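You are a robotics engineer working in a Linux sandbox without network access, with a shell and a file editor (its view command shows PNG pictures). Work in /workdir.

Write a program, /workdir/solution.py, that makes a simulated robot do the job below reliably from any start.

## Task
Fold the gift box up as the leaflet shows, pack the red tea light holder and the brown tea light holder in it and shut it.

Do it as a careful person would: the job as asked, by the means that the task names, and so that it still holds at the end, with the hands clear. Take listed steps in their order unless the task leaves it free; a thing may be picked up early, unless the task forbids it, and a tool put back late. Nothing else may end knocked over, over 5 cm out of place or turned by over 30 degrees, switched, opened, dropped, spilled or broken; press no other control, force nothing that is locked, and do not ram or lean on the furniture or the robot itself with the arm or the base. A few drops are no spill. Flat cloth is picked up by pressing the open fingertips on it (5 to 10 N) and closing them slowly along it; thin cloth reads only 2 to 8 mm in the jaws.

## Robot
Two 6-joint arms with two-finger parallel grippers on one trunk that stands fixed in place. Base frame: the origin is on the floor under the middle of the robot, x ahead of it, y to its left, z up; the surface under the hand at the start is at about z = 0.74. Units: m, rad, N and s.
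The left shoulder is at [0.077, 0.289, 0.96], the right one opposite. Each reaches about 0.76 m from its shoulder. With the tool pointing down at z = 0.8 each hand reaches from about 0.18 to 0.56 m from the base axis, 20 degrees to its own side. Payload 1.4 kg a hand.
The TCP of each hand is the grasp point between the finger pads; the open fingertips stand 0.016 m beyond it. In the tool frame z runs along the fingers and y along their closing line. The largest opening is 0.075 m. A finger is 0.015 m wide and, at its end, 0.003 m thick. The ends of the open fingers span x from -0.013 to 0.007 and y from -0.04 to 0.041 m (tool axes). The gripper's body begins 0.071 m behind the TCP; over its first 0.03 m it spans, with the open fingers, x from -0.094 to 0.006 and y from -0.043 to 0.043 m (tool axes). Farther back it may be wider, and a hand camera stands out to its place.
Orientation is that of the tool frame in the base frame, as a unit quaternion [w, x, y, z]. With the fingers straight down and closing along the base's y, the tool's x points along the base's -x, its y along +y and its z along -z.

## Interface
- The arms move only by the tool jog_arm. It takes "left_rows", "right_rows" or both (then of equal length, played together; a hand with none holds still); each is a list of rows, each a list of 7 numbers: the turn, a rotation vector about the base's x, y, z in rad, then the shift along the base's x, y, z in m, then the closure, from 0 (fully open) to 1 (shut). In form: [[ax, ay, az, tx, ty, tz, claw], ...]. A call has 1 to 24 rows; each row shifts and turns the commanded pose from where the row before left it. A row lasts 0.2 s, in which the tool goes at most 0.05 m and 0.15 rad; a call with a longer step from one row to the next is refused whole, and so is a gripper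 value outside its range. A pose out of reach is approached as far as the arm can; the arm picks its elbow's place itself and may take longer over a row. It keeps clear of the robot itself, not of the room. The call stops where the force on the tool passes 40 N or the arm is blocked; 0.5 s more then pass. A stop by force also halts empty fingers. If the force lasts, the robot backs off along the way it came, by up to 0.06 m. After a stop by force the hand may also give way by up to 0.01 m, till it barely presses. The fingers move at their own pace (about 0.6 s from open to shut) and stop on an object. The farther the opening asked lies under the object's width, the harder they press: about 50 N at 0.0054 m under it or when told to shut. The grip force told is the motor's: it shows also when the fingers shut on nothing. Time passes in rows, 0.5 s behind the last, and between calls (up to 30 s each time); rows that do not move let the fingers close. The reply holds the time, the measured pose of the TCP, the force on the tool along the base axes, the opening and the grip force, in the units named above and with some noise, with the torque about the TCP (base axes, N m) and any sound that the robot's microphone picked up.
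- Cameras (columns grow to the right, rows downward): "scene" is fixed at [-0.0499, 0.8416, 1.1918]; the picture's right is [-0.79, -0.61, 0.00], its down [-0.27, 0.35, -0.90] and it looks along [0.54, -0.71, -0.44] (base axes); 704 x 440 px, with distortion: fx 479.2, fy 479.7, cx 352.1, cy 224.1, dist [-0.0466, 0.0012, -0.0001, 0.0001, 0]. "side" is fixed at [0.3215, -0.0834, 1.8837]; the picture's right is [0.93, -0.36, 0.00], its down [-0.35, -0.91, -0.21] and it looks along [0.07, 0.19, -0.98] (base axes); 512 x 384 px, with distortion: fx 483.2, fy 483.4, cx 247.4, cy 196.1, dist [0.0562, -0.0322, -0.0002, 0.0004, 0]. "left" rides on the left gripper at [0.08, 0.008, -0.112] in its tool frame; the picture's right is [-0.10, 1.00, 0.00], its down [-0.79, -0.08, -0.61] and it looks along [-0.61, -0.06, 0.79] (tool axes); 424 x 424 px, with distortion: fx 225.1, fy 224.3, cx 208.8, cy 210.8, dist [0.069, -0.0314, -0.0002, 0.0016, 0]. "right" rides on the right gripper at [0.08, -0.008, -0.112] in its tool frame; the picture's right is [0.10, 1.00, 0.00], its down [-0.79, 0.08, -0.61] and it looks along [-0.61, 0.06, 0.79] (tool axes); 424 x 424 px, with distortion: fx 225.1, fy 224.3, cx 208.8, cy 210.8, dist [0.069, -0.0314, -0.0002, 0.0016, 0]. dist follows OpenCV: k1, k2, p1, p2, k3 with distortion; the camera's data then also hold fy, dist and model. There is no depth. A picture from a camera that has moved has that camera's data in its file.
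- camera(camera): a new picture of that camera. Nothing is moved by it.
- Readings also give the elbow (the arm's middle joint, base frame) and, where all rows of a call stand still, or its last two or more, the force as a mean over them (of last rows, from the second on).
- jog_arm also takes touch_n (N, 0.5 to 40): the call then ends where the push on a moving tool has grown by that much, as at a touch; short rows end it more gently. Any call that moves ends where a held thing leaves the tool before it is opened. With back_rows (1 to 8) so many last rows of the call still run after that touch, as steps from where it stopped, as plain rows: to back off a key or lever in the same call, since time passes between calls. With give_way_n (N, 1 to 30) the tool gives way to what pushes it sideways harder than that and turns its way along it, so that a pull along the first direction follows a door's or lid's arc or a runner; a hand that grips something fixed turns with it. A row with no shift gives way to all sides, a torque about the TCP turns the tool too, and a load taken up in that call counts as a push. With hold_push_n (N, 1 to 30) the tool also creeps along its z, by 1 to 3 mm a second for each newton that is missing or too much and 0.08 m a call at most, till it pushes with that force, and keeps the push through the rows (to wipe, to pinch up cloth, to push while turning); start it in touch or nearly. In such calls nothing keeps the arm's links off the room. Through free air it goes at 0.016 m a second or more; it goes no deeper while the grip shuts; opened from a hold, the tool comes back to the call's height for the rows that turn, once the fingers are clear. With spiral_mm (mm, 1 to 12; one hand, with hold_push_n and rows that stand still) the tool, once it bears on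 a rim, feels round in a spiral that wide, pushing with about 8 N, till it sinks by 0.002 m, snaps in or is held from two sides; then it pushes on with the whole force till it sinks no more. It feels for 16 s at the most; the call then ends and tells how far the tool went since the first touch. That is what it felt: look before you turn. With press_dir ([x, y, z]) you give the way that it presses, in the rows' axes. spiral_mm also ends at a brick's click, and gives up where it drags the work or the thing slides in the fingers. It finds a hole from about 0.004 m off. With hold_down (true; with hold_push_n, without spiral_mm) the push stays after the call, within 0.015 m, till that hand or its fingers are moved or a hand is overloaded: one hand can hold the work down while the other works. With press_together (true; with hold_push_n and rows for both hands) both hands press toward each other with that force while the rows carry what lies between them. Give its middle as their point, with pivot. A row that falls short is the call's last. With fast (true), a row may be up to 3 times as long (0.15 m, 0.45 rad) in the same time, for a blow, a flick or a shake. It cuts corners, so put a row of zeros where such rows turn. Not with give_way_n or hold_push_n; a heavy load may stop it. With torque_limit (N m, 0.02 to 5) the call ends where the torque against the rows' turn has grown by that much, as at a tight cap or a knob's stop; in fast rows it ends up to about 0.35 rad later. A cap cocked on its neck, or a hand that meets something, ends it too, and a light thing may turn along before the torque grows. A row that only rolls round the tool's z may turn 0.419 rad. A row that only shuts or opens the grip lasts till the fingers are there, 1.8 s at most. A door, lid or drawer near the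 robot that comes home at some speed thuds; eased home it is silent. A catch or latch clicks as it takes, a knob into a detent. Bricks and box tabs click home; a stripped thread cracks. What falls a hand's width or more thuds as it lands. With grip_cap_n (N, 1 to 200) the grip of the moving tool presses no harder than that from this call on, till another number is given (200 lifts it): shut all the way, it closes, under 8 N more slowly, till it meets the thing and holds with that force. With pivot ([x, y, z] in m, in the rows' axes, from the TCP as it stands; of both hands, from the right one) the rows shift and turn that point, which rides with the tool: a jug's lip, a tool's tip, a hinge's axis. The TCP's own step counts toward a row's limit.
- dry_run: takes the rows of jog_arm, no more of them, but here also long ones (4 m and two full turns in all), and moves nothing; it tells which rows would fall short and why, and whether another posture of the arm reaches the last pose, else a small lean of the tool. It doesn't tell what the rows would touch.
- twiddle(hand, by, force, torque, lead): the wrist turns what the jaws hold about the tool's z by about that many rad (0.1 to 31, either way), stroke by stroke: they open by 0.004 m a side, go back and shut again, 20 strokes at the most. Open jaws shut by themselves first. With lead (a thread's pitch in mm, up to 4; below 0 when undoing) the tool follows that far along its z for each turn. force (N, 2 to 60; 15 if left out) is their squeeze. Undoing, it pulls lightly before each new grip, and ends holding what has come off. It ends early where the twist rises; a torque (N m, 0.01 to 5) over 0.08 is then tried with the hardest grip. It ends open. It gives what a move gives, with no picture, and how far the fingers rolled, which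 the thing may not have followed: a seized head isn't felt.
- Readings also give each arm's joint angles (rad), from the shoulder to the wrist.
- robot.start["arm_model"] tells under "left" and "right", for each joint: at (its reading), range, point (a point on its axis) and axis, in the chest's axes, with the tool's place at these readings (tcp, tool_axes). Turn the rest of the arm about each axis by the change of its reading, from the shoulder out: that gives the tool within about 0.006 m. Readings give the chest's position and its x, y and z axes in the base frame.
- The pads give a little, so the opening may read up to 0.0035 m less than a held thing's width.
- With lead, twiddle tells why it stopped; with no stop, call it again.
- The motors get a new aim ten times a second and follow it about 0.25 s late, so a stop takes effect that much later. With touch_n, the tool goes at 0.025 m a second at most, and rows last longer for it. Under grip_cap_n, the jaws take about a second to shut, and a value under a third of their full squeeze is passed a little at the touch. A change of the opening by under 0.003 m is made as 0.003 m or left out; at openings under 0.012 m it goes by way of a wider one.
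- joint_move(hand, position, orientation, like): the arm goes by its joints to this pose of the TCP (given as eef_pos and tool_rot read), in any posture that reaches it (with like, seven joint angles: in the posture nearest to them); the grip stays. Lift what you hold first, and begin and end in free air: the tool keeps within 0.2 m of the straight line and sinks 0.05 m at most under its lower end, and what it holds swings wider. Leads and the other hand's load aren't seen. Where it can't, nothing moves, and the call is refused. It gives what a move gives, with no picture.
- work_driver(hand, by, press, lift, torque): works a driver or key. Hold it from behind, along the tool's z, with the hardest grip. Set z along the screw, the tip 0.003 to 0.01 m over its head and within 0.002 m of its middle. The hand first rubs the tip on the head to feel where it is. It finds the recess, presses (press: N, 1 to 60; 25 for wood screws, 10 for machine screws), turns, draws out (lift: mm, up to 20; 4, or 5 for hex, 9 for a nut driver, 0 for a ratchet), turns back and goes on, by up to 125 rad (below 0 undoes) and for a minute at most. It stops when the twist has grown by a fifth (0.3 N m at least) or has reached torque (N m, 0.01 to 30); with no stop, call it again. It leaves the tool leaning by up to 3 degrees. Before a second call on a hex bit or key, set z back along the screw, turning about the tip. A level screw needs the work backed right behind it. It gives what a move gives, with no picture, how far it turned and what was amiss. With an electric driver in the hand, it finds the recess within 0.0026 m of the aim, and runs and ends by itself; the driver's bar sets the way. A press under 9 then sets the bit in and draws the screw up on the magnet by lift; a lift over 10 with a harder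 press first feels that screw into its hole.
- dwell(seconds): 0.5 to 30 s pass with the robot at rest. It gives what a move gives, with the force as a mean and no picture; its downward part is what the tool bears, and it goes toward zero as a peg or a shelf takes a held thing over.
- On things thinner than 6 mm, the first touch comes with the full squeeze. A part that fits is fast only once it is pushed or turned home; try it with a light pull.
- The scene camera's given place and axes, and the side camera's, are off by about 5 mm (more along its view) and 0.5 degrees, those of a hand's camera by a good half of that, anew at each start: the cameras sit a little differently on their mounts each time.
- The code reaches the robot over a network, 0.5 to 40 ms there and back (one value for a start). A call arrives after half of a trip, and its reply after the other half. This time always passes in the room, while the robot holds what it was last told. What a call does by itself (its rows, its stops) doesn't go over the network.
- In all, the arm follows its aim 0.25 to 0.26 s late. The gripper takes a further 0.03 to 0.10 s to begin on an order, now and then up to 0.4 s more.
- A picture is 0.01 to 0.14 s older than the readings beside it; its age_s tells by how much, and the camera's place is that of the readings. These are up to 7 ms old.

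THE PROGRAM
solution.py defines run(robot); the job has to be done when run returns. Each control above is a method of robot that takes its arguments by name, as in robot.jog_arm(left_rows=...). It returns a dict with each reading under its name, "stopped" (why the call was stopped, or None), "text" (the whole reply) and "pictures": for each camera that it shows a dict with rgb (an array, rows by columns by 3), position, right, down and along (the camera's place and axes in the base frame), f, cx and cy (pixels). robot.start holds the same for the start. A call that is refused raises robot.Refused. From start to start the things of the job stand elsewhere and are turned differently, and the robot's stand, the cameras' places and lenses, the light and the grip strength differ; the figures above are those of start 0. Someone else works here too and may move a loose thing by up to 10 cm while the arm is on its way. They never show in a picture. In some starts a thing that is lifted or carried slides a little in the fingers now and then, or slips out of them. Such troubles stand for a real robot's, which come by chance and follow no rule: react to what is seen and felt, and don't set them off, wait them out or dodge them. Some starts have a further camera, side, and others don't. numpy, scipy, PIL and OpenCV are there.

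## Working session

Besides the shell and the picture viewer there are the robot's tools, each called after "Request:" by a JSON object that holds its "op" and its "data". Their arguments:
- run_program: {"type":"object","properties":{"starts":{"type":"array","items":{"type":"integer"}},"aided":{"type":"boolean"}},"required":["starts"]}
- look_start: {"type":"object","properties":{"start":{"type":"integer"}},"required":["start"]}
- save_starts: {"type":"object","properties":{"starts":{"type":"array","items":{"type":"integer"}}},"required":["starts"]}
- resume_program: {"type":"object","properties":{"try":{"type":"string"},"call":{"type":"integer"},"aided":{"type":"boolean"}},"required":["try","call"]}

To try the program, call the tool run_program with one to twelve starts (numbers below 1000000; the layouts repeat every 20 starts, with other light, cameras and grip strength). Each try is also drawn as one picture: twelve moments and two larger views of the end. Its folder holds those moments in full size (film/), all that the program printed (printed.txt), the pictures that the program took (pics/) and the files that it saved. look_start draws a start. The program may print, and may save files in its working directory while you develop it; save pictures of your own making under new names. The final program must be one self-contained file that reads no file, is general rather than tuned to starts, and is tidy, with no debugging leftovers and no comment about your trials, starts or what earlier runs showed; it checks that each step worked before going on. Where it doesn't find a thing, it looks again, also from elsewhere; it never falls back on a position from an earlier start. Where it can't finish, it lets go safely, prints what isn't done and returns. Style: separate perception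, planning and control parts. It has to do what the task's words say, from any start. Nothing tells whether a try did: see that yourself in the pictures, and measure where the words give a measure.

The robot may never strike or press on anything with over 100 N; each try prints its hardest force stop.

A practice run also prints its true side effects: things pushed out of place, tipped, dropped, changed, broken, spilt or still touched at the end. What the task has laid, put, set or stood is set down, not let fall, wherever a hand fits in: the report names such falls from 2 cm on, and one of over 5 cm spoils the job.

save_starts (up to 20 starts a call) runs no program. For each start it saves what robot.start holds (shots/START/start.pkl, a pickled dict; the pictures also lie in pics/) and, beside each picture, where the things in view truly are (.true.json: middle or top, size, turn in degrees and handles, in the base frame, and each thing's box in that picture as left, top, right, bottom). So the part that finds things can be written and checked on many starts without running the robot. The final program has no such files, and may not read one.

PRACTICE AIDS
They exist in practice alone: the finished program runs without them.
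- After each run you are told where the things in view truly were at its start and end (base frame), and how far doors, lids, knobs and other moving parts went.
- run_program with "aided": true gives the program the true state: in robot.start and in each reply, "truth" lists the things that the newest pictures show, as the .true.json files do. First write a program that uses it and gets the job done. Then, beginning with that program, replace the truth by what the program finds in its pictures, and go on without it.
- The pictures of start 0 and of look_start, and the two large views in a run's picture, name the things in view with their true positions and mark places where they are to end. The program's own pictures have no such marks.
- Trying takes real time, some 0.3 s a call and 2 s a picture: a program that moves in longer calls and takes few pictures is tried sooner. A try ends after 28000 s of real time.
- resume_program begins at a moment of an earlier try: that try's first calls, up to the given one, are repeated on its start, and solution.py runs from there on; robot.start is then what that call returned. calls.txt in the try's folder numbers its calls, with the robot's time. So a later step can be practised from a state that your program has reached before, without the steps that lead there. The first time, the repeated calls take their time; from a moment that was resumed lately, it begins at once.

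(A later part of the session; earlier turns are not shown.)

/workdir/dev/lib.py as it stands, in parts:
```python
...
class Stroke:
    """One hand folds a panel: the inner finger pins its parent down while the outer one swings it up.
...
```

```bash
cd /workdir && cat src/50_planning.py
```

```text
# ======================================================================================
# Planning
# ======================================================================================

@dataclass
class Aim:
    """A pose of a hand, its opening, and the force that it exerts at a point of the tool."""

    pose: np.ndarray
    opening: float
    force: np.ndarray = field(default_factory=lambda: np.zeros(3))
    point: np.ndarray = field(default_factory=lambda: fingertip(0, 0.0))

    def moved(self, motion):
        return Aim(motion @ self.pose, self.opening, rotate(motion[:3, :3], self.force), self.point)

    def raised(self, height):
        return Aim(frame(origin=Z * height) @ self.pose, self.opening, point=self.point)

    def backed(self, distance):
        return Aim(self.pose @ frame(origin=-Z * distance), self.opening, point=self.point)


def attitude(flip, roll=0.0, pitch=0.0):
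    """Fingers down and closing along x, finger `flip` towards +x.

    Roll lifts that finger by turning about y; pitch leans the hand about its closing line.
    """
    return spin(-Y, roll) @ np.c_[flip * Y, flip * X, -Z] @ spin(Y, pitch)


def tip_aim(site, at, rotation, opening, finger=0, force=(0, 0, 0), squeeze=0.0):
    """The aim that puts a fingertip at a point; point, rotation and force are in the site's frame."""
    point = fingertip(finger, opening)
    point[0] = 4.0 if rotation[2, 0] < 0.05 else -3.0
    local = Aim(frame(rotation, at - rotate(rotation, point)), max(opening - squeeze, 0.0),
                np.array(force, float), point)
    return local.moved(site)


def leaning(leans, yaws=8, ways=8):
    """Attitudes with the fingers down, turned and leant every way, each with its lean."""
    return [(spin(rotate(spin(Z, way), X), lean) @ spin(Z, yaw) @ attitude(1), lean)
            for lean in leans for way in np.arange(ways if lean else 1) * 360 / ways
            for yaw in np.arange(yaws) * 360 / yaws]


def body_clearance(centres):
    """Clearance from the robot's own base plate, as its guard reckons it."""
    height = abs(centres[..., 2] - np.mean(PLATE_HEIGHTS)) - np.ptp(PLATE_HEIGHTS) / 2
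    beyond = np.stack([centres[..., 0] - PLATE_FRONT, height], -1) - 16
    distance = np.linalg.norm(np.maximum(beyond, 0), axis=-1) + np.minimum(beyond.max(-1), 0)
    return (distance - SPHERE_RADII).min(-1) + 16


def arm_clearance(centres, others):
    """Clearance between two arms, as the robot's guard reckons it."""
    a, b = np.float32(centres[..., BULKY, :] - 500), np.float32(others[..., BULKY, :] - 500)
    squares = dot(a, a)[..., :, None] + dot(b, b)[..., None, :] - 2 * a @ np.swapaxes(b, -1, -2)
    radii = np.float32(SPHERE_RADII[BULKY])
    return (np.sqrt(abs(squares)) - (radii[:, None] + radii)).min((-1, -2)) + 16


def other(side):
    return SIDES[side == "left"]


@dataclass
class Option:
    """One way of doing a step: the choices made, its key aims, and how it is rated."""

    choice: object
    aims: list
    cost: float = 0.0
    room: float = 1.0


@dataclass
class Plan:
    """Which hand works in which way, how the other one helps, and the merit of that."""

    merit: float = -np.inf
    side: str = None
    work: Option = None
    help: Option = None


class Planner:
    """Rates aims by how much room the arm has there: 1 is ample, 0 just touches a limit."""

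    def __init__(self, tracker):
        self.tracker, self.room = tracker, Room()

    def joints(self, side, aims, motions=np.eye(4)):
        """True and commanded joint angles for the aims, carried along by each of the motions."""
        motions = motions[..., None, :, :]
        poses = motions @ np.array([aim.pose for aim in aims])
        forces = rotate(motions[..., :3, :3], [aim.force for aim in aims])
        true, reading = self.tracker.joints_for(side, poses)
        return true, reading + self.tracker.arms[side].lead(true, place(poses, [aim.point for aim in aims]), forces)

    def room_at(self, side, true, commanded, openings):
        arm = self.tracker.arms[side]
        room = (np.minimum(arm.margin(commanded), arm.margin(true)) - 0.03) / 0.12
        fit = room > 0
        openings = np.broadcast_to(openings, room.shape)[fit]
        guard = (body_clearance(arm.spheres(commanded[fit], openings)) - 4) / 20
        things = (self.room.clearance(arm.spheres(true[fit], openings)) - SPHERE_RADII).min(-1) / 15
        room[fit] = np.minimum(room[fit], np.minimum(guard, things))
        return np.minimum(room, 1.0)

    def card(self, touched=(), poses=None):
        """A search tree of points on the raised panels, but for the named ones."""
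        poses = self.tracker.panel_poses() if poses is None else poses
        panels = np.r_[BLANK.face_panel, BLANK.edge_panel]
        points = place(poses[panels], np.r_[BLANK.face_point, BLANK.edge_point])
        kept = ~np.isin(panels, [BLANK.index[name] for name in touched]) & (points[:, 2] > TABLE + 8)
        return cKDTree(np.r_[points[kept], np.zeros((1, 3))])

    @staticmethod
    def card_room(card, poses, openings):
        """Room between the hand and the table or the card."""
        centres = carry(poses, hand_spheres(openings))
        radii = SPHERE_RADII[:centres.shape[-2]]
        room = np.minimum((centres[..., 2] - radii - TABLE)[..., radii > 10].min(-1),
                          (card.query(centres, distance_upper_bound=60)[0] - radii).min(-1))
        return (room + 2) / 8

    def rate_card_room(self, options, touched=(), poses=None, spare=0.0):
        """Limit the options' room to what the card leaves, and drop those that are left with none."""
        card = self.card(touched, poses)
        for option in options:
            room = self.card_room(card, np.array([aim.pose for aim in option.aims]), [aim.opening for aim in option.aims])
            option.room = min(option.room, room.min() - spare)
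        return [option for option in options if option.room > 0.15]

    def merits(self, side, options, motions=np.eye(4)):
        """For each motion of the box and each option, the least room along its aims less its cost."""
        aims = [aim for option in options for aim in option.aims]
        room = self.room_at(side, *self.joints(side, aims, motions), [aim.opening for aim in aims])
        tips = np.array([carry(aim.pose, fingertip([-1, 1], aim.opening)) for aim in aims])
        inside = place(motions[..., None, None, :, :], tips)[..., 0].min(-1) - self.room.front
        room = np.where([aim.force[2] < -5 for aim in aims], np.minimum(room, inside / 20 - 0.2), room)
        starts = np.cumsum([0] + [len(option.aims) for option in options[:-1]])
        room = np.minimum(np.minimum.reduceat(room, starts, -1), [option.room for option in options])
        return np.where(room > 0.15, room - [option.cost for option in options], -np.inf)

    def _swept(self, side, options, motion):
        """For each option, the arm's spheres at its aims, both as they truly are and as they are commanded."""
        aims = [aim for option in options for aim in option.aims]
        spheres = self.tracker.arms[side].spheres(np.array(self.joints(side, aims, motion)), [a.opening for a in aims])
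        return spheres.reshape(2, len(options), -1, *spheres.shape[-2:]).swapaxes(0, 1)

    def choose(self, works, helps=None, motion=np.eye(4), sides=SIDES, to_beat=-np.inf):
        """The best plan for the box as it stands, or as it would stand after a motion."""
        best = Plan(to_beat)
        for side in sides if works and helps != [] else ():
            merits = self.merits(side, works, motion)
            if helps is None:
                best = max(best, Plan(merits.max(), side, works[merits.argmax()]), key=lambda plan: plan.merit)
                continue
            help_merits = self.merits(other(side), helps, motion)
            ranked = [k for k in np.argsort(-help_merits)[:120] if help_merits[k] > best.merit]
            if not ranked or merits.max() <= best.merit:
                continue
            helpers = self._swept(other(side), [helps[k] for k in ranked], motion)
            for i in np.argsort(-merits)[:25]:
                if merits[i] <= best.merit:
                    break
                worker = self._swept(side, [works[i]], motion)[0]
                apart = arm_clearance(worker[:, :, None], helpers[:, :, None]).min((1, 2, 3))
                together = np.minimum(merits[i], help_merits[ranked]) - np.maximum(1 - apart / 50, 0)
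                together[apart < 15] = -np.inf
                if together.max() > best.merit:
                    best = Plan(together.max(), side, works[i], helps[ranked[together.argmax()]])
        return best

    def still_fits(self, plan, name):
        """Whether a stroke that was planned earlier still has room."""
        option = Option(plan.work.choice, plan.work.choice.key_aims(BLANK.crease_frame(self.tracker.panel_poses(), name)))
        return self.merits(plan.side, [option])[0] > 0

    def route(self, side, reading, aim, opening, others):
        """Aims that lead through free air from the present joint readings to the aim, and their room.

        The straight way in joint space is compared with many that pass through two via points.
        """
        arm, card = self.tracker.arms[side], self.card()
        ends = np.array([self.tracker.hand_pose(side, reading), aim.pose])
        goal = self.tracker.joints_for(side, aim.pose)[1]
        chance = np.random.default_rng(0)
        shifts = chance.normal(size=(160, 2, 3)) * (80, 80, 110) * chance.random((160, 1, 1))
        shifts[..., 2] = abs(shifts[..., 2])
        shifts[:8] = np.arange(8)[:, None, None] * 25 * Z
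        vias = self.tracker.joints_for(side, frame(origin=shifts) @ ends)[1]
        vias = vias[~np.isnan(vias).any((1, 2))]
        if not len(vias):
            return [], -np.inf
        paths = np.concatenate([np.linspace(reading, vias[:, 0], 5), np.linspace(vias[:, 0], vias[:, 1], 21)[1:],
                                np.linspace(vias[:, 1], goal, 5)[1:]]).swapaxes(0, 1)
        poses = self.tracker.hand_pose(side, paths)
        spheres = arm.spheres(paths, opening)
        apart = cKDTree(others).query(spheres, k=6)
        room = np.min([self.room_at(side, paths + self.tracker.state[Tracker.OFFSETS[side]], paths, opening),
                       self.card_room(card, frame(origin=-10 * Z) @ poses, opening),
                       (poses[..., 2, 3] - ends[:, 2, 3].min() + 18) / 12], 0)
        room += np.maximum(0.5 - room[:, :1], 0) * np.clip(1.6 - np.arange(29) / 5, 0, 1)
        room += np.maximum(1 - room[:, -1:], 0) * (np.arange(29) > 24)
        apart = ((apart[0] - np.tile(SPHERE_RADII, 2)[apart[1]]).min(-1) - SPHERE_RADII + 10).min(-1) / 25
        room = np.minimum(np.minimum(room, apart), 1)[:, 1:].min(1)
        best = np.argmax(room - np.linalg.norm(np.diff(poses[..., :3, 3], axis=1), axis=-1).sum(1) / 1000)
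        kept = paths[best, [*range(4, 25, 2), 28]]
        kept = kept[np.r_[abs(np.diff(kept, axis=0)).max(1) > 1e-3, True]]
        return [Aim(pose, aim.opening) for pose in self.tracker.hand_pose(side, kept)], room[best]


@dataclass
class Stroke:
    """One hand folds a panel: the inner finger pins its parent down while the outer one swings it up.

    Points are in the crease's frame.  The hand rolls about the inner fingertip, which stands
    `inset` inside the crease.  A low panel is dragged up by friction on its edge; a steep one
    is pushed over by closing the jaws.
    """

    length: float
    flip: int
    pitch: float
    along: float
    roll: float
    press: float

    STEEP = 35.0

    def inset(self, angle):
        return min(67 - polar(self.length, angle)[0], 46.0)

    def gap(self, inset, roll, angle):
        """The opening at which the outer finger holds the panel at this angle."""
        face = np.linspace((0, 0), polar(self.length, angle), 97) + polar(HALF_CARD, angle - 90) + (inset, -HALF_CARD)
        return np.where(face @ polar(1, roll + 90) >= -3.0 * (angle < 90), face @ polar(1, roll), -np.inf).max()

    def first_roll(self, start):
        return -3.0 if start < 8 else 0.0

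    def course(self, inset, start, goal):
        """Pairs of the hand's roll and the panel's angle, from its start towards a goal."""
        first = self.first_roll(start)
        if start > self.STEEP:
            angles = np.linspace(start, goal, 2 + int((goal - start) / 8))[1:]
            rolls = np.minimum(np.maximum(angles - 82, np.minimum((angles - start) / 3, 8)), self.roll)
            return [(roll, angle) for roll, angle in zip(rolls, angles) if self.gap(inset, roll, angle) > 12]
        rolls = np.linspace(first, self.roll - 6 * (start < 8), 9)[1:]
        height = (polar(self.length, start) + (inset, -HALF_CARD)) @ polar(1, first + 90)
        lifts = height - np.array([inset, -HALF_CARD]) @ polar(1, rolls + 90)
        return list(zip(rolls, np.minimum(rolls + np.degrees(np.arcsin(np.minimum(lifts / self.length, 1))), goal)))

    def aim(self, site, inset, roll, opening, press=0.0, push=0.0, squeeze=0.0):
        return tip_aim(site, (-inset, self.along, HALF_CARD), attitude(self.flip, roll, self.pitch),
                       opening, -self.flip, (-push, 0, -press), squeeze)

    def key_aims(self, site):
        first = self.inset(0)
        return [self.aim(site, first - 10, -3, OPEN).raised(65), self.aim(site, first, -3, OPEN, self.press, 3),
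                self.aim(site, first, self.roll, 55, self.press, 3), self.aim(site, 45, self.roll, 60, self.press, 3),
                self.aim(site, 45, self.roll, 25, self.press, 3)]


def _anywhere(*places):
    return [(pitch, along, abs(pitch) / 100 + abs(along) / 400)
            for pitch, along in product((0, -12, 12, -24, 24), places)]


# For each kind of panel: its length, and the hand's pitch and place along the crease, each with a cost.
# At the front the inner finger has to fit between the ears.
BETWEEN_EARS = [(-24, 0, 0.0), (-16, 8, 0.0), (-32, -8, 0.05), (-8, 17, 0.3)]
STROKES = {"side": (47.9, _anywhere(0, -25, 25, -50, 50)), "wing": (39.7, _anywhere(0, -15, 15)),
           "flap": (39.3, _anywhere(0, -30, 30)), "wall top": (52.0, BETWEEN_EARS), "front wall": (50.5, BETWEEN_EARS)}


def moving_with(name):
    return [n for n, moved in zip(BLANK.names, BLANK.moved_by[:, BLANK.index[name]]) if moved]


def stroke_options(planner, name, setbacks=(), press=20.0):
    """Ways to stroke a panel; those that have met with setbacks count for less."""
    length, places = next(value for key, value in STROKES.items() if name.endswith(key))
    site = BLANK.crease_frame(planner.tracker.panel_poses(), name)
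    options = []
    for flip, (pitch, along, cost), roll in product((1, -1), places, (38, 32)):
        stroke = Stroke(length, flip, pitch, along * flip, roll, press)
        cost += (38 - roll) / (15 if name == "wall top" else 30)
        cost += sum(0.07 + 0.07 * (failed.pitch == pitch) for failed in setbacks if failed.flip == flip)
< truncated lines 296-367 >
...   def folding(self, site):
        steps = ((30, self.roll, 50), (31, -27, 46), (30, -13, 41), (27, -3, 37), (24, 0, 30), (20, 0, 20), (18, 0, 10))
        return [self.aim(site, (0, height), roll, opening) for height, roll, opening in steps]


def roll_over_options(planner):
    site = BLANK.crease_frame(planner.tracker.panel_poses(), "front wall")
    start, options = planner.tracker.angle("front wall"), []
    for flip, pitch, along, roll in product((1, -1), (0, -12, 12, -24, 24), (20, 0, 40), (-42, -36)):
        fold = RollOver(flip, pitch, along * flip, roll)
        first = fold.raising(site, start, back_off=10)
        aims = [first.raised(70), first.backed(30), first, fold.raising(site, 90, 8), *fold.folding(site)[2::2]]
        options.append(Option(fold, aims, abs(pitch) / 100 + abs(along - 20) / 400 + (roll + 42) / 40))
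    return planner.rate_card_room(options, moving_with("front wall") + ["near front ear", "far front ear"])


@dataclass
class Pinch:
    """The jaws take an upright wall from above, to slide the box over the table."""

    name: str
    flip: int
    pitch: float
    along: float

    def aim(self, tracker, opening):
        site = BLANK.crease_frame(tracker.panel_poses(), self.name)
        middle = -3.3 if self.name == "front wall" else 30 / np.tan(np.radians(tracker.angle(self.name)))
        height = 19 if self.name.endswith("wing") else 25
        return tip_aim(site, (middle, self.along, height), attitude(self.flip, 0, self.pitch), opening)


def pinch_options(planner):
    tracker, options = planner.tracker, []
    for name in ("near side", "far side", "front wall", "near wing", "far wing"):
        if 55 < tracker.angle(name) < 110 and (tracker.angle("back wall") < 5 or not name.endswith("wing")):
            pinches = [Pinch(name, *choice) for choice in product((1, -1), (0, -15, 15, -28, 28), (0, -30, 30))]
            options += planner.rate_card_room(
                [Option(pinch, [pinch.aim(tracker, 34).raised(55), pinch.aim(tracker, 34)],
                        abs(pinch.pitch) / 150 + abs(pinch.along) / 500 + 0.1 * name.endswith("wing"))
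                 for pinch in pinches], [name, "wall top", "inner wall"])
    return options


def part_way(box, motion, share):
    """The motions that take the box these shares of the way, turning it about its middle."""
    middle, share = box[:3, 3], np.asarray(share, float)
    yaw = np.arctan2(motion[..., 1, 0], motion[..., 0, 0])
    shift = place(motion, middle) - middle
    return frame(origin=shift * share[..., None]) @ pivot(turn(Z, yaw * share), middle)


def relocation(planner, works, helps, to_beat):
    """A motion of the box that gives a step more room, with the plan for sliding it there; else None."""
    tracker, box = planner.tracker, planner.tracker.box
    goals = np.array(list(product(range(240, 461, 18), range(-100, 301, 33), range(-45, 46, 15))), float)
    motions = frame(spin(Z, goals[:, 2]), np.c_[goals[:, :2], np.full(len(goals), box[2, 3])]) @ inverse(box)
    edges = place(tracker.panel_poses()[BLANK.edge_panel], BLANK.edge_point)[::5]
    least = np.minimum(planner.room.clearance(edges) - 3, 14)
    for share in (1, 0.75, 0.5, 0.25):
        moved = carry(part_way(box, motions, share), edges)
        motions = motions[(planner.room.clearance(moved) > (least if share < 1 else 10)).all(1)]
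    motions = motions[place(motions, box[:3, 3])[:, 0] > planner.room.front + 55]
    pinches = pinch_options(planner)
    if not (len(motions) and pinches and works):
        return None
    slides = np.array([np.minimum(planner.merits(side, pinches, motions), planner.merits(side, pinches)) for side in SIDES])
    effort = np.linalg.norm(carry(motions, edges) - edges, axis=-1).max(1) / 2000
    effort += np.maximum(0.5 - slides.max((0, 2)), 0)
    motions, slides, effort = motions[effort < 1], slides[:, effort < 1], effort[effort < 1]
    hopes = np.array([planner.merits(side, works, motions).max(1) for side in SIDES])
    if helps:
        some = helps[::1 + len(helps) // 60]
        hopes = np.minimum(hopes, [planner.merits(other(side), some, motions).max(1) + 0.1 for side in SIDES])
    hopes, best = hopes.max(0) - effort, None
    for i in np.argsort(-hopes)[:40]:
        if hopes[i] <= to_beat:
            break
        merit = planner.choose(works, helps, motions[i], to_beat=to_beat + effort[i]).merit - effort[i]
        if merit > to_beat + 0.01:
            side, k = np.unravel_index(slides[:, i].argmax(), slides[:, i].shape)
            to_beat, best = merit, (motions[i], Plan(merit, SIDES[side], pinches[k]))
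    return best


def posed(tracker, **angles):
    """The panels' poses with some angles changed."""
    state = tracker.state.copy()
    for name, degrees in angles.items():
        state[3 + BLANK.index[name.replace("_", " ")]] = np.radians(degrees)
    return tracker.panel_poses(state)


@dataclass
class Swing:
    """The jaws lift the lid by its flap until a gap stays under it; one finger then pushes it upright."""

    flip: int
    pitch: float
    along: float
    roll: float

    LIFT = 52.0

    def lifting(self, tracker, elevation, opening):
        give = min(elevation / 2.2, 14)
        site = BLANK.crease_frame(posed(tracker, back_wall=elevation - give, lid=give), "flap")
        flap = tracker.angle("flap") - give / 4
        x, z = polar(16, flap)
        return tip_aim(site, (x, self.along, z), attitude(self.flip, flap - 90, self.pitch), opening)

    def pushing(self, site, start):
        """Aims from behind the lid's edge, under it and up; the site is the back wall's crease."""
        under = max(start - 8, 2.5)
        tips = [polar(240, under), polar(190, under + 1)] + [polar(174, a) for a in np.linspace(start + 10, 104, 8)]
        return [tip_aim(site, (x, self.along, z), attitude(self.flip, self.roll, self.pitch), OPEN, self.flip,
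                        (-push, 0, 0)) for (x, z), push in zip(tips, np.linspace(0, 2, len(tips)))]


def swing_options(planner):
    tracker, options = planner.tracker, []
    site = BLANK.crease_frame(tracker.panel_poses(), "back wall")
    for choice in product((1, -1), (0, -12, 12, -24, 24), (0, -30, 30), (-42, -34)):
        swing = Swing(*choice)
        first = swing.lifting(tracker, 0, 26)
        aims = [first.backed(45), first, swing.lifting(tracker, swing.LIFT, 0), *swing.pushing(site, 14)[::3]]
        options.append(Option(swing, aims, abs(swing.pitch) / 100 + abs(swing.along) / 400 + (swing.roll + 42) / 60))
    return planner.rate_card_room(options, ["flap", "lid"])


LID_HINGE = np.array([0.0, 47.9])
LID_LENGTH = 152.5


@dataclass
class Straddle:
    """One finger swings the lid down while the other comes to back the box from behind.

    Points are in the frame of the back wall's crease; `gape` is the angle by which the lid is open.
    """

    flip: int
    pitch: float
    along: float
    roll: float

    LEVER = 58.0

    def aim(self, site, tip, opening=OPEN, force=(0, 0)):
        return tip_aim(site, (tip[0], self.along, tip[1]), attitude(self.flip, self.roll, self.pitch), opening,
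                       -self.flip, (force[0], 0, force[1]))

    def on_lid(self, site, gape, press=0.0, backing=None):
        tip = LID_HINGE + polar(self.LEVER, 180 - gape) + polar(HALF_CARD + 1, 90 - gape)
        opening = OPEN if backing is None else (HALF_CARD - tip[0]) / np.cos(np.radians(self.roll))
        return self.aim(site, tip, opening, polar(press, 270 - gape) - (backing or 0, 0))

    def behind(self, site, tracker):
        hinge = polar(LID_HINGE[1], tracker.angle("back wall"))
        slope = np.tan(np.radians(tracker.angle("back wall") + tracker.angle("lid")))
        return self.aim(site, (max(hinge[0] + (112 - hinge[1]) / slope + 16, 70), 112))


def straddle_options(planner):
    site, options = BLANK.crease_frame(planner.tracker.panel_poses(), "back wall"), []
    for flip, pitch, along, roll in product((1, -1), (0, -12, 12, -24, 24), (0, -30, 30), (-32,)):
        straddle = Straddle(flip, pitch, along, roll)
        aims = [straddle.behind(site, planner.tracker), straddle.on_lid(site, 90, 2), straddle.on_lid(site, 25, 3, 4),
                straddle.on_lid(site, 0, 5)]
        options.append(Option(straddle, aims, abs(pitch) / 100 + abs(along) / 400))
    return options


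@dataclass
class Tuck:
    """Shut fingers stop the box from the front, then push the flap in over the front wall.

    Points are in the frame of the back wall's crease.
    """

    flip: int
    pitch: float
    along: float
    roll: float

    def aim(self, site, tip, push=0.0):
        return tip_aim(site, (tip[0], self.along, tip[1]), attitude(self.flip, self.roll, self.pitch), 0.0,
                       force=(push, 0, 0))

    def stop(self, site, push=0.0, back_off=0.0):
        return self.aim(site, (-167.5 - back_off, 36), push)

    def on_flap(self, site, gape, angle, push=0.0, back_off=0.0):
        way = 180 - gape + angle
        tip = LID_HINGE + polar(LID_LENGTH, 180 - gape) + polar(28, way) + polar(4 + back_off, way - 90)
        return self.aim(site, tip, push)

    def on_lid(self, site, height, press=0.0):
        aim = self.aim(site, (22 - LID_LENGTH, LID_HINGE[1] + HALF_CARD + height))
        return replace(aim, force=-press * Z)


def tuck_options(planner):
    site, options = BLANK.crease_frame(planner.tracker.panel_poses(), "back wall"), []
    for flip, pitch, along, roll in product((1, -1), (0, -12, 12, -24, 24), (0, -25, 25), (40,)):
        tuck = Tuck(flip, pitch, along, roll)
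        aims = [tuck.stop(site, 0, 15).raised(60), tuck.stop(site, 3), tuck.on_flap(site, 25, 60, 0, 22),
                tuck.on_flap(site, 18, 112, 5), tuck.on_lid(site, 0, 8)]
        options.append(Option(tuck, aims, abs(pitch) / 100 + abs(along) / 400))
    return options


@dataclass
class Grasp:
    """The jaws lie across a holder whose underside is at `foot`, the fingertips level with that."""

    foot: np.ndarray
    yaw: float
    pitch: float

    PADS = np.array([-2.0, 0.0, 8.0])
    PITCHES = (0, -14, 14, -27, 27, -38, 38)
    HOVER = 80.0
    LOOSE = 67.0

    def aim(self, opening, press=0.0):
        rotation = spin(Z, self.yaw) @ attitude(1, 0, self.pitch)
        origin = self.foot + 10 * Z - rotate(rotation, self.PADS)
        return Aim(frame(rotation, origin), opening, -press * Z, self.PADS)


def grasp_options(planner, spots, pitch, opening, yaws=24):
    """Ways for the hand to stand at one of some spots, each given with its cost, holding a holder there."""
    options = []
    for (foot, cost), yaw in product(spots, np.arange(yaws) * 360 / yaws):
        grasp = Grasp(foot, yaw, pitch)
        aim = grasp.aim(opening, 3)
        options.append(Option(grasp, [aim.raised(grasp.HOVER), aim], cost + abs(pitch) / 150))
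    return planner.rate_card_room(options, spare=0.2)


def carry_plan(planner, foot, spots):
    """The best way for one hand to take a holder to one of some spots; the setting down is the plan's help."""
    best = Plan()
    for pitch in Grasp.PITCHES:
        if best.merit >= 1 - abs(pitch) / 150:
            break
        picks, sets = grasp_options(planner, [(foot, 0)], pitch, OPEN), None
        for side in SIDES:
            pick = planner.choose(picks, sides=[side])
            if pick.merit > best.merit:
                sets = grasp_options(planner, spots, pitch, Grasp.LOOSE) if sets is None else sets
                put = planner.choose(sets, sides=[side])
                if min(pick.merit, put.merit) > best.merit:
                    best = Plan(min(pick.merit, put.merit), side, pick.work, put.work)
    return best


def box_spots(tracker, packed):
    """Places for a holder on the box's floor, clear of the walls and of those already packed."""
    spots = [(place(tracker.box, (way * x, y, HALF_CARD)), abs(x - 38) / 100 + abs(y - 5) / 200)
             for way, x, y in product((-1, 1), (38, 44, 30), (5, 22, -10))]
    return [spot for spot in spots if all(np.linalg.norm(spot[0] - holder.foot) > 68 for holder in packed)]


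def distances_from_box(tracker, points, motion=np.eye(4)):
    """How far points of the table lie from the ground that the box covers, now and after a motion."""
    edges = place(tracker.panel_poses()[BLANK.edge_panel], BLANK.edge_point)
    hull = cv2.convexHull(np.float32(np.r_[edges, carry(motion, edges)][:, :2]))
    return -np.array([cv2.pointPolygonTest(hull, tuple(point[:2]), True) for point in points])


def table_spots(planner, motion=np.eye(4)):
    """Free places for a holder on the table, each with its distance from the box, the nearest first."""
    feet = np.array(list(product(np.arange(planner.room.front + 45, 540, 25), range(-420, 200, 25), [TABLE])))
    apart = distances_from_box(planner.tracker, feet, motion)
    free = (apart > 50) & (planner.room.clearance(feet) > 48)
    return sorted(zip(feet[free], apart[free]), key=lambda spot: spot[1])


def viewing_options(target, distances=(450, 410, 370), leans=(0, 12, 24)):
    """Ways for a hand to stand above a point so that its camera has it in the clear."""
    options, sight = [], rotate(spin(-Y, 14), Z)
    for (rotation, _), distance in product(leaning(leans, 12, 6), distances):
        eye = target - rotate(rotation, sight) * distance
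        aim = Aim(frame(rotation, eye - rotate(rotation, CAMERA)), OPEN)
        cost = abs(distances[0] - distance) / 300 + (1 + rotation[0, 0]) / 3 + 1 + rotate(rotation, sight)[2]
        options.append(Option(None, [aim], cost))
    return options


def inspection_plan(planner, names, lenses, hands, tried):
    """The view that tells most about the named panels, near to where the hands are and unlike those tried."""
    tracker, poses, best = planner.tracker, planner.tracker.panel_poses(), Plan()
    chosen = np.isin(BLANK.edge_panel, [BLANK.index[name] for name in names])
    target = (2 * place(poses[BLANK.edge_panel], BLANK.edge_point)[chosen].mean(0) + poses[0, :3, 3]) / 3
    options = [option for option in viewing_options(target, (270, 330), (0, 18, 32))
               if option.aims[0].pose[2, 3] > TABLE + 105]
    options = planner.rate_card_room(options, spare=2)
    places = np.array([option.aims[0].pose for option in options])
    eyes = place(places, CAMERA)
    alike = sum(np.maximum(1 - np.linalg.norm(eyes - eye, axis=1) / 160, 0) for eye in tried)
    for side in SIDES:
        effort = np.linalg.norm(carry(places - hands[side], [(0, 0, 0), (200, 0, 0)]), axis=-1).sum(1) / 1500
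        merits = planner.merits(side, options) + [option.cost * 0.8 for option in options] - effort - 3 * alike
        for k in np.argsort(-merits)[:60:3]:
            if merits[k] - 0.4 > best.merit:
                view = lenses[side]
                view.reading = tracker.joints_for(side, places[k])[1]
                merit = merits[k] - 0.7 * tracker.doubt_after(view, names)
                best = max(best, Plan(merit, side, options[k]), key=lambda plan: plan.merit)
    return best
```

```bash
cd /workdir && cat > tools/tlog.py <<'E'
import sys,re
for r in sys.argv[1:]:
    print('==',r)
    on=False;o=[]
    for l in open(f'/workdir/runs/{r}/out.txt'):
        if 'Stroke(length=52' in l: on=True;o.append('\n  '+re.search(r'plan (\w)',l)[1]+re.search(r'flip.*?\)',l)[0].replace('flip=','f').replace(', pitch=',' p').replace(', along=',' a').replace(', roll=',' r').replace(', press=',' N'))
        if 'MARK T' in l or 'length=50.5' in l: break
        if not on: continue
        w=l.split()
        if len(w)>1 and w[1] in('grip','top','slip','HALT'):
            t=l.split('|')[-1];g=lambda k:(re.findall(rf' {k}(-?\d+)',t) or ['0'])[0]
            o.append({'grip':f'| d{float(w[2]) if w[1]=="grip" else 0:.0f} ','top':'>','slip':'s','HALT':'H'}[w[1]]+f"{g('T')}/{g('I')}"+(f"F{g('F')}" if g('F')!='0' else ''))
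    print(' '.join(o))
E
python3 tools/tlog.py $(cd runs; grep -l "length=52" */out.txt | xargs -n1 dirname)
```

```text
== 038_start15Traceback (most recent call last):
  File "/workdir/tools/tlog.py", line 6, in <module>
    if 'Stroke(length=52' in l: on=True;o.append('\n  '+re.search(r'plan (\w)',l)[1]+re.search(r'flip.*?\)',l)[0].replace('flip=','f').replace(', pitch=',' p').replace(', along=',' a').replace(', roll=',' r').replace(', press=',' N'))
                                                        ~~~~~~~~~~~~~~~~~~~~~~~~~^^^
TypeError: 'NoneType' object is not subscriptable
```

```bash
cd /workdir && sed -n 296,368p src/50_planning.py
```

```text
        options.append(Option(stroke, stroke.key_aims(site), cost))
    return planner.rate_card_room(options, moving_with(name) + ["near front ear", "far front ear"])


def pin_options(planner, spots, force, leans=(0, 20, 38)):
    """Ways for shut fingers to pin the blank down at one of some spots, each given with its cost."""
    options = []
    for (x, y, cost), (rotation, lean) in product(spots, leaning(leans, 4, 6)):
        aim = tip_aim(planner.tracker.box, (x, y, HALF_CARD), rotation, 0.0, force=(0, 0, -force))
        options.append(Option(None, [aim.raised(60), aim], cost + lean / 200))
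    return planner.rate_card_room(options, spare=0.7)


@dataclass
class Twist:
    """The jaws take an upright ear by its top edge and turn it round its crease, up to `limit`."""

    name: str
    flip: int
    pitch: float
    limit: float

    DEPTH = 14.0
    HALF_HEIGHT = 21.5

    def aim(self, poses, angle, opening):
        site = BLANK.crease_frame(poses, self.name)
        up, along = Y * np.sign(site[2, 1]), self.flip * rotate(spin(-Y, angle), X)
        rotation = np.c_[along, np.cross(-up, along), -up] @ spin(Y, self.pitch)
        tip = along * self.flip * (34 + 6 * self.flip) + up * (self.HALF_HEIGHT - self.DEPTH)
        return Aim(frame(rotation, tip - rotate(rotation, Z * TIP_Z)), opening, point=Z * TIP_Z).moved(site)


def twist_options(planner, name, goal):
    poses, start, options = planner.tracker.panel_poses(), planner.tracker.angle(name), []
    limits = [goal] + [limit for limit in (105, 75) if start + 60 < limit < goal]
    for flip, pitch, limit in product((1, -1), (0, -12, 12, -24, 24), limits):
        twist = Twist(name, flip, pitch, limit)
        first = twist.aim(poses, start, 30)
        aims = [first.raised(45), first] + [twist.aim(poses, a, 0) for a in np.linspace(start, limit, 4)[1:]]
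        options.append(Option(twist, aims, abs(pitch) / 100 + 0.2 * (limit < goal) + 0.1 * (limit < 100 < goal)))
    return planner.rate_card_room(options, [name, BLANK.panels[name].parent])


@dataclass
class RollOver:
    """The outer finger stands the front wall up, the inner one folds the inner wall down, and both squeeze.

    Points are in the frame of the front wall's crease.
    """

    flip: int
    pitch: float
    along: float
    roll: float

    def aim(self, site, tip, roll, opening, force=(0, 0)):
        """The aim that has the outer fingertip at a point."""
        return tip_aim(site, (tip[0], self.along, tip[1]), attitude(self.flip, roll, self.pitch), opening,
                       self.flip, (force[0], 0, force[1]))

    def raising(self, site, angle, push=0.0, back_off=0.0):
        """The aim that holds the wall at an angle: first on the finger's flat, then on its tip."""
        slope = self.roll + 90
        if angle < slope:
            tip = polar(50.5, angle + 3) - 18 * polar(1, slope)
        else:
            tip = polar(np.interp(angle, (slope, 90), (33, 30)), angle) + polar(HALF_CARD, angle - 90)
        opening = np.interp(angle, (60, 95), (OPEN, 58))
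        return self.aim(site, np.maximum(tip + (back_off, 0), (0, 2)), self.roll, opening, polar(push, angle + 90))

    def folding(self, site):
        steps = ((30, self.roll, 50), (31, -27, 46), (30, -13, 41), (27, -3, 37), (24, 0, 30), (20, 0, 20), (18, 0, 10))
```

```bash
cd /workdir && sed -i "s/if 'Stroke(length=52' in l:/if 'Stroke(length=52' in l and re.search(r'plan (\\\\w)',l):/" tools/tlog.py && python3 tools/tlog.py $(cd runs; grep -l "length=52" */out.txt | xargs -n1 dirname)
```

```text
== 038_start15

== 050_start31

  lf-1 p0 a-20 r38) | d11 0/0 >23/16 | d10 5/0 >27/17 | d15 8/0 >36/17 | d17 13/3 >43/17 | d19 17/4 >54/17 | d21 23/5 >72/17 | d24 35/6 >84/15 | d22 40/6 >85/13 | d22 41/6 >87/13 | d23 44/6 >109/13 | d34 53/6 >142/13
== 065_start21

  rf-1 p-12 a-20 r38 N20.0) | d9 0/0 >23/16 | d9 6/0 >28/17 
  rf-1 p-12 a-10 r38 N18.5) | d14 8/2 >37/19 | d16 12/4 >43/18 | d18 17/4 >48/18 | d18 21/6 >55/19 | d21 25/7 >71/20 | d27 33/7 >104/17 | d37 51/7 >142/12
== 065_start22

  lf-1 p0 a-20 r32 N20.0) | d6 0/0 >16/14 
  lf-1 p0 a-20 r32 N18.5) | d10 2/0 >17/15 
  rf-1 p-12 a-20 r38 N17.0) | d11 3/0 >27/17 | d12 6/2 >31/17 
  lf1 p0 a20 r38 N15.5) | d13 9/3 H10/3 
  lf1 p0 a20 r32 N15) | d14 10/4 H10/3 
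  rf-1 p-12 a-10 r38 N15) | d14 10/4 >39/17 | d14 14/4 >46/18 
  lf1 p-12 a10 r38 N15) | d15 18/5 H21/5 | d17 24/6 H25/5 
  lf1 p-12 a20 r38 N15) | d21 31/8 >66/15F5 | d25 32/5 >105/13F2 | d38 52/6 H115/9
== 065_start36

  lf-1 p0 a-20 r38 N20.0) | d10 0/0 >3/0 
  lf-1 p0 a-20 r32 N18.5) | d11 3/0 >20/13 
  lf-1 p-12 a-10 r38 N17.0) | d8 4/0 >25/14 
  lf-1 p-12 a-10 r38 N15.5) | d8 7/0 >31/14 | d6 9/0 >32/14 
  lf1 p0 a20 r38 N15) | d14 11/0 >11/0 
  lf1 p0 a20 r38 N15) | d15 12/0 >11/0 
  lf1 p0 a20 r38 N15) | d11 12/0 H11/0 | d15 11/0 >11/0 
  lf1 p-12 a20 r38 N15) | d10 12/0 H11/0 
  lf1 p-12 a20 r38 N15) | d10 12/0 H10/2 
  rf-1 p-24 a-10 r38 N15) | d14 10/2 >12/2 | d15 12/3 >38/16 
  lf1 p-12 a20 r38 N15) | d14 14/4 H17/3 | d12 17/4 >45/16 
  lf1 p-12 a20 r38 N15) | d13 18/5 H20/4 
  rf-1 p-24 a-10 r38 N15) | d18 20/5 >51/16 
  lf1 p-12 a20 r38 N15) | d15 24/6 H24/6 
  rf-1 p-12 a-20 r38 N15) | d19 25/7 >66/20 | d23 30/6 >106/18
== 067_start24

  rf-1 p-32 a8 r38 N20) | d17 0/0 >5/0 | d17 6/0 >31/15 | d17 9/0 >31/14 | d19 10/0 H20/7 H11/2 H11/2 H11/2 H11/2 H11/2 H11/2 H11/2 H11/2 H11/2 H11/2 H11/2 H11/2 H11/2 H11/2 H11/2 H11/2 H11/2 H11/2 H11/2 H11/2 H11/2 H11/2 H11/2 H11/2 H11/2 H11/2 H11/2 H11/2 H11/2 H11/2 H11/2 H11/2 H11/2 H11/2 H11/2 H11/2 H11/2 H11/2 H11/2 H11/2 H11/2 H11/2 H11/2 H11/2 H11/2 H11/2 H11/2 H11/2 H11/2 H11/2 H11/2 H11/2 H11/2 H11/2 H11/2 H11/2 H11/2 H11/2 H11/2 H11/2 H11/2 H11/2 H11/2 H11/2 H11/2 H11/2 H11/2 H11/2 H11/2 H11/2 H11/2 H11/2 H11/2 H11/2 H11/2 H11/2 H11/2 H11/2 H11/2 H11/2 H11/2 H11/2 H11/2 H11/2 H11/2 H11/2 H11/2 H11/2 H11/2 H11/2 H11/2 H11/2 H11/2 H11/2 H11/2 H11/2 H11/2 H11/2 H11/2 H11/2 H11/2 H11/2 H11/2 H11/2 H11/2 H11/2 H11/2 H11/2 H11/2 H11/2 H11/2 H11/2 H11/2 H11/2 H11/2 H11/2 H11/2 H11/2 H11/2 H11/2 H11/2 H11/2 H11/2 H11/2 H11/2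 H11/2 H11/2 H11/2 H11/2 H11/2 H11/2 H11/2 H11/2 H11/2 H11/2 H11/2 H11/2 H11/2 H11/2 H11/2 H11/2 H11/2 H11/2 H11/2 H11/2 H11/2 H11/2 H11/2 H11/2 H11/2 H11/2 H11/2 H11/2 H11/2 H11/2 H11/2 H11/2 H11/2 H11/2 H11/2 H11/2 H11/2 H11/2 H11/2 H11/2 H11/2 H11/2 H11/2 H11/2 H11/2 H11/2 H11/2 H11/2 H11/2 H11/2 H11/2 H11/2 H11/2 H11/2 H11/2 H11/2 H11/2 H11/2 H11/2 H11/2 H11/2 H11/2 H11/2 H11/2 H11/2 H11/2 H11/2 H11/2 H11/2 H11/2 H11/2 H11/2 H11/2 H11/2 H11/2 H11/2 H11/2 H11/2 H11/2 H11/2 H11/2 H11/2 H11/2 H11/2 H11/2 H11/2 H11/2 H11/2 H11/2 H11/2 H11/2 H11/2 H11/2 H11/2 H11/2 H11/2 H11/2 H11/2 H11/2 H11/2 H11/2 H11/2 H11/2 H11/2 H11/2 H11/2 H11/2 H11/2 H11/2 H11/2 H11/2 H11/2 H11/2 H11/2 H11/2 H11/2 H11/2 H11/2 H11/2 H11/2 H11/2 H11/2 H11/2 H11/2 H11/2 H11/2 H11/2 H11/2 H11/2 H11/2 H11/2 H11/2 H11/2 H11/2 H11/2 H11/2 H11/2 H11/2 H11/2 H11/2 H11/2 H11/2 | d21 10/0 H17/6 H12/2 H12/2 H12/2 H12/2 H12/2 H12/2 H12/2 H12/2 H12/2 H12/2 H12/2 H12/2 H12/2 H12/2 H12/2
== 067_start29

  rf-1 p-32 a8 r38 N20) | d16 0/0 >27/17 H7/2 
  rf-1 p-32 a8 r38 N18) | d17 7/2 >34/18 | d19 11/2 >14/5 | d20 14/5 >36/17 
  rf-1 p-32 a8 r38 N20) | d21 12/3 >12/3 
  rf-1 p-24 a0 r32 N20) | d18 12/4 >36/16 | d19 13/4 >39/17 | d20 15/4 >41/18 | d20 16/5 >42/17 | d21 17/5 >46/17 | d22 19/5 >49/17 | d22 21/5 >50/17 
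  lf1 p-16 a8 r38 N20) | d16 23/6 H30/7 | d21 34/8 H38/8 
  lf1 p-16 a8 r38 N20) | d23 35/6 H96/11 
  lf1 p-32 a-8 r38 N20) | d39 59/7 H123/9 
  lf1 p-8 a17 r38 N20) | d41 75/7 H136/10
== 067_start30

  rf-1 p-32 a8 r38 N20) | d17 0/0 >20/28 | d17 4/8 >20/34 | d17 5/12 >21/43 | d20 6/18 >23/56 | d21 7/24 >16/70 | d25 9/32 >21/83 | d29 9/39 >20/133 | d45 8/64 H9/67 H9/64 H9/64 H9/64 H9/64 H9/64 H9/64 H9/64 H9/64 H9/64 H9/64 H9/64 H9/64 H9/64 H9/64 H9/64 H9/64 H9/64 H9/64 H9/64 H9/64 H9/64 H9/64 H9/64 H9/64 H9/64 H9/64 H9/64 H9/64 H9/64 H9/64 H9/64 H9/64 H9/64 H9/64 H9/64 H9/64 H9/64 H9/64 H9/64 H9/64 H9/64 H9/64 H9/64 H9/64 H9/64 H9/64 H9/64 H9/64 H9/64 H9/64 H9/64 H9/64 H9/64 H9/64 H9/64 H9/64 H9/64 H9/64 H9/64 H9/64 H9/64 H9/64 H9/64 H9/64 H9/64 H9/64 H9/64 H9/64 H9/64 H9/64 H9/64 H9/64 H9/64 H9/64 H9/64 H9/64 H9/64 H9/64 H9/64 H9/64 H9/64 H9/64 H9/64 H9/64 H9/64 H9/64 H9/64 H9/64 H9/64 H9/64 H9/64 H9/64 H9/64 H9/64 H9/64 H9/64 H9/64 H9/64 H9/64 H9/64 H9/64 H9/64 H9/64 H9/64 H9/64 H9/64 H9/64 H9/64 H9/64 H9/64 H9/64 H9/64 H9/64 H9/64 H9/64 H9/64 H9/64 H9/64 H9/64 H9/64 H9/64 H9/64 H9/64 H9/64 H9/64 H9/64 H9/64 H9/64 H9/64 H9/64 H9/64 H9/64 H9/64 H9/64 H9/64 H9/64 H9/64 H9/64 H9/64 H9/64 H9/64 H9/64 H9/64 H9/64 H9/64 H9/64 H9/64 H9/64 H9/64 H9/64 H9/64 H9/64 H9/64 H9/64 H9/64 H9/64 H9/64 H9/64 H9/64 H9/64 H9/64 H9/64 H9/64 H9/64 H9/64 H9/64 H9/64 H9/64 H9/64 H9/64 H9/64 H9/64 H9/64 H9/64 H9/64 H9/64 H9/64 H9/64 H9/64 H9/64 H9/64 H9/64 H9/64 H9/64 H9/64 H9/64 H9/64 H9/64 H9/64 H9/64 H9/64 H9/64 H9/64 H9/64 H9/64 H9/64 H9/64 H9/64 H9/64 H9/64 H9/64 H9/64 H9/64 H9/64 H9/64 H9/64 H9/64 H9/64 H9/64 H9/64 H9/64 H9/64 H9/64 H9/64 H9/64 H9/64 H9/64 H9/64 H9/64 H9/64 H9/64 H9/64 H9/64 H9/64 H9/64 H9/64 H9/64 H9/64 H9/64 H9/64 H9/64 H9/63 H9/63 H9/63 H9/63 H9/63 H9/63 H9/63 H9/63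 H9/63 H9/63 H9/63 H9/63 H9/63 H9/63 H9/63 H9/63 H9/63 H9/63 H9/63 H9/63 H9/63 H9/63 H9/63 H9/63 H9/63 H9/63 H9/63 H9/63 H9/63 H9/63 H9/63 H9/63 H9/63 H9/63 H9/63 H9/63 H9/63 H9/63 H9/63 H9/63 H9/63 H9/63 H9/63 H9/63 H9/63 H9/63 H9/63 H9/63 H9/63 H9/63 H9/63 H9/63 H9/63 H9/63 H9/63 H9/63 H9/63 H9/63 H9/63 H9/63 H8/63 H8/63 H8/63 H8/63 H8/63 H8/63 H8/63 H8/63 H8/63 H8/63 H8/63 H8/63 H8/63 H8/63 H8/63 H8/63 H8/63 H8/63 H8/63 H8/63 H8/63 H8/63 H8/63 H8/63 H8/63 H8/63 H8/63 H8/63 H8/63 H8/63 H8/63 H8/63 H8/63 H8/63 H8/63 H8/63 H8/63 H8/63 H8/63 H8/63 H8/63 H8/63 H8/63 H8/63 H8/63 H8/63 H8/63 H8/63 H8/63 H8/63 H8/63 H8/63 H8/63 H8/63 H8/63 H8/63 H8/63 H8/63 H8/63 H8/63 H8/63 H8/63 H8/63 H8/63 H8/63 H8/63 H8/63 H8/63 H8/63 H8/63 H8/63 H8/63 H8/63 H8/63 H8/63 H8/63 H8/63 H8/63 H8/63 H8/63 H8/63 H8/63 H8/63 H8/63 H8/63 H8/63 H8/63 H8/63 H8/63 H8/63 H8/63 H8/63 H8/63 H8/63 H8/63 H8/63 H8/63 H8/63 H8/63 H8/63 H8/63 H8/63 H8/63 H8/63 H8/63 H8/63 H8/63 H8/63 H8/63 H8/63 H8/63 H8/63 H8/63 H8/63 H8/63 H8/63 H8/63 H8/63 H8/63 H8/63 H8/63 H8/63 H8/63 H8/63 H8/63 H8/63 H8/63 H8/63 H8/63 H8/63 H8/63 H8/63 H8/63 H8/63 H8/63 H8/63 H8/63 H8/63 H8/63 H8/63 H8/63 H8/63 H8/63 H8/63 H8/63 H8/63 H8/63 H8/63 H8/63 H8/63 H8/63 H8/63 H8/63 H8/63 H8/63 H8/63 H8/63 H8/63 H8/63 H8/63 H8/63 H8/63 H8/63 H8/63 H8/63 H8/63 H8/63 H8/63 H8/63 H8/63 H8/63 H8/63 H8/63 H8/63 H8/63 H8/63 H8/63 H8/63 H8/63 H8/63 H8/63 H8/63 H8/63 H8/63 H8/63 H8/63 H8/63 H8/63 H8/63 H8/63 H8/63 H8/63 H8/63 H8/63 H8/63 H8/63 H8/63 H8/63 H8/63 H8/63 H8/63 H8/63 H8/63 H8/63 H8/63 H8/63 H8/63 H8/63 H8/63 H8/63 H8/63 H8/63 H8/63 H8/63 H8/63 H8/63 H8/63 H8/63 H8/63
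== 068_start26

  lf-1 p-16 a-8 r38 N20) | d10 0/0 >25/18 | d15 8/5 s10/12 s10/12 >10/12 | d19 10/13 >24/59 | d26 12/30 >30/113 | d47 12/62 >27/143
== 068_start29

  lf-1 p-16 a-8 r38 N20) | d13 0/0 >23/23 | d15 7/9 >24/43 | d19 12/25 >30/65 | d30 15/36 >38/103 | d48 18/57 >34/141
== 068_start30

  rf-1 p-16 a-8 r38 N20) | d13 0/0 >19/26 | d16 6/11 >23/45 | d21 9/24 >21/68 | d27 10/38 >24/113 | d42 7/63 >22/141 | d45 11/85 >20/153
== 068_start32

  lf-1 p-16 a-8 r38 N20) | d11 0/0 H5/3 | d12 6/4 H7/10 | d16 7/11 H7/17 | d16 7/18 >25/53 | d21 11/29 >31/113 | d43 13/66 >26/144
```

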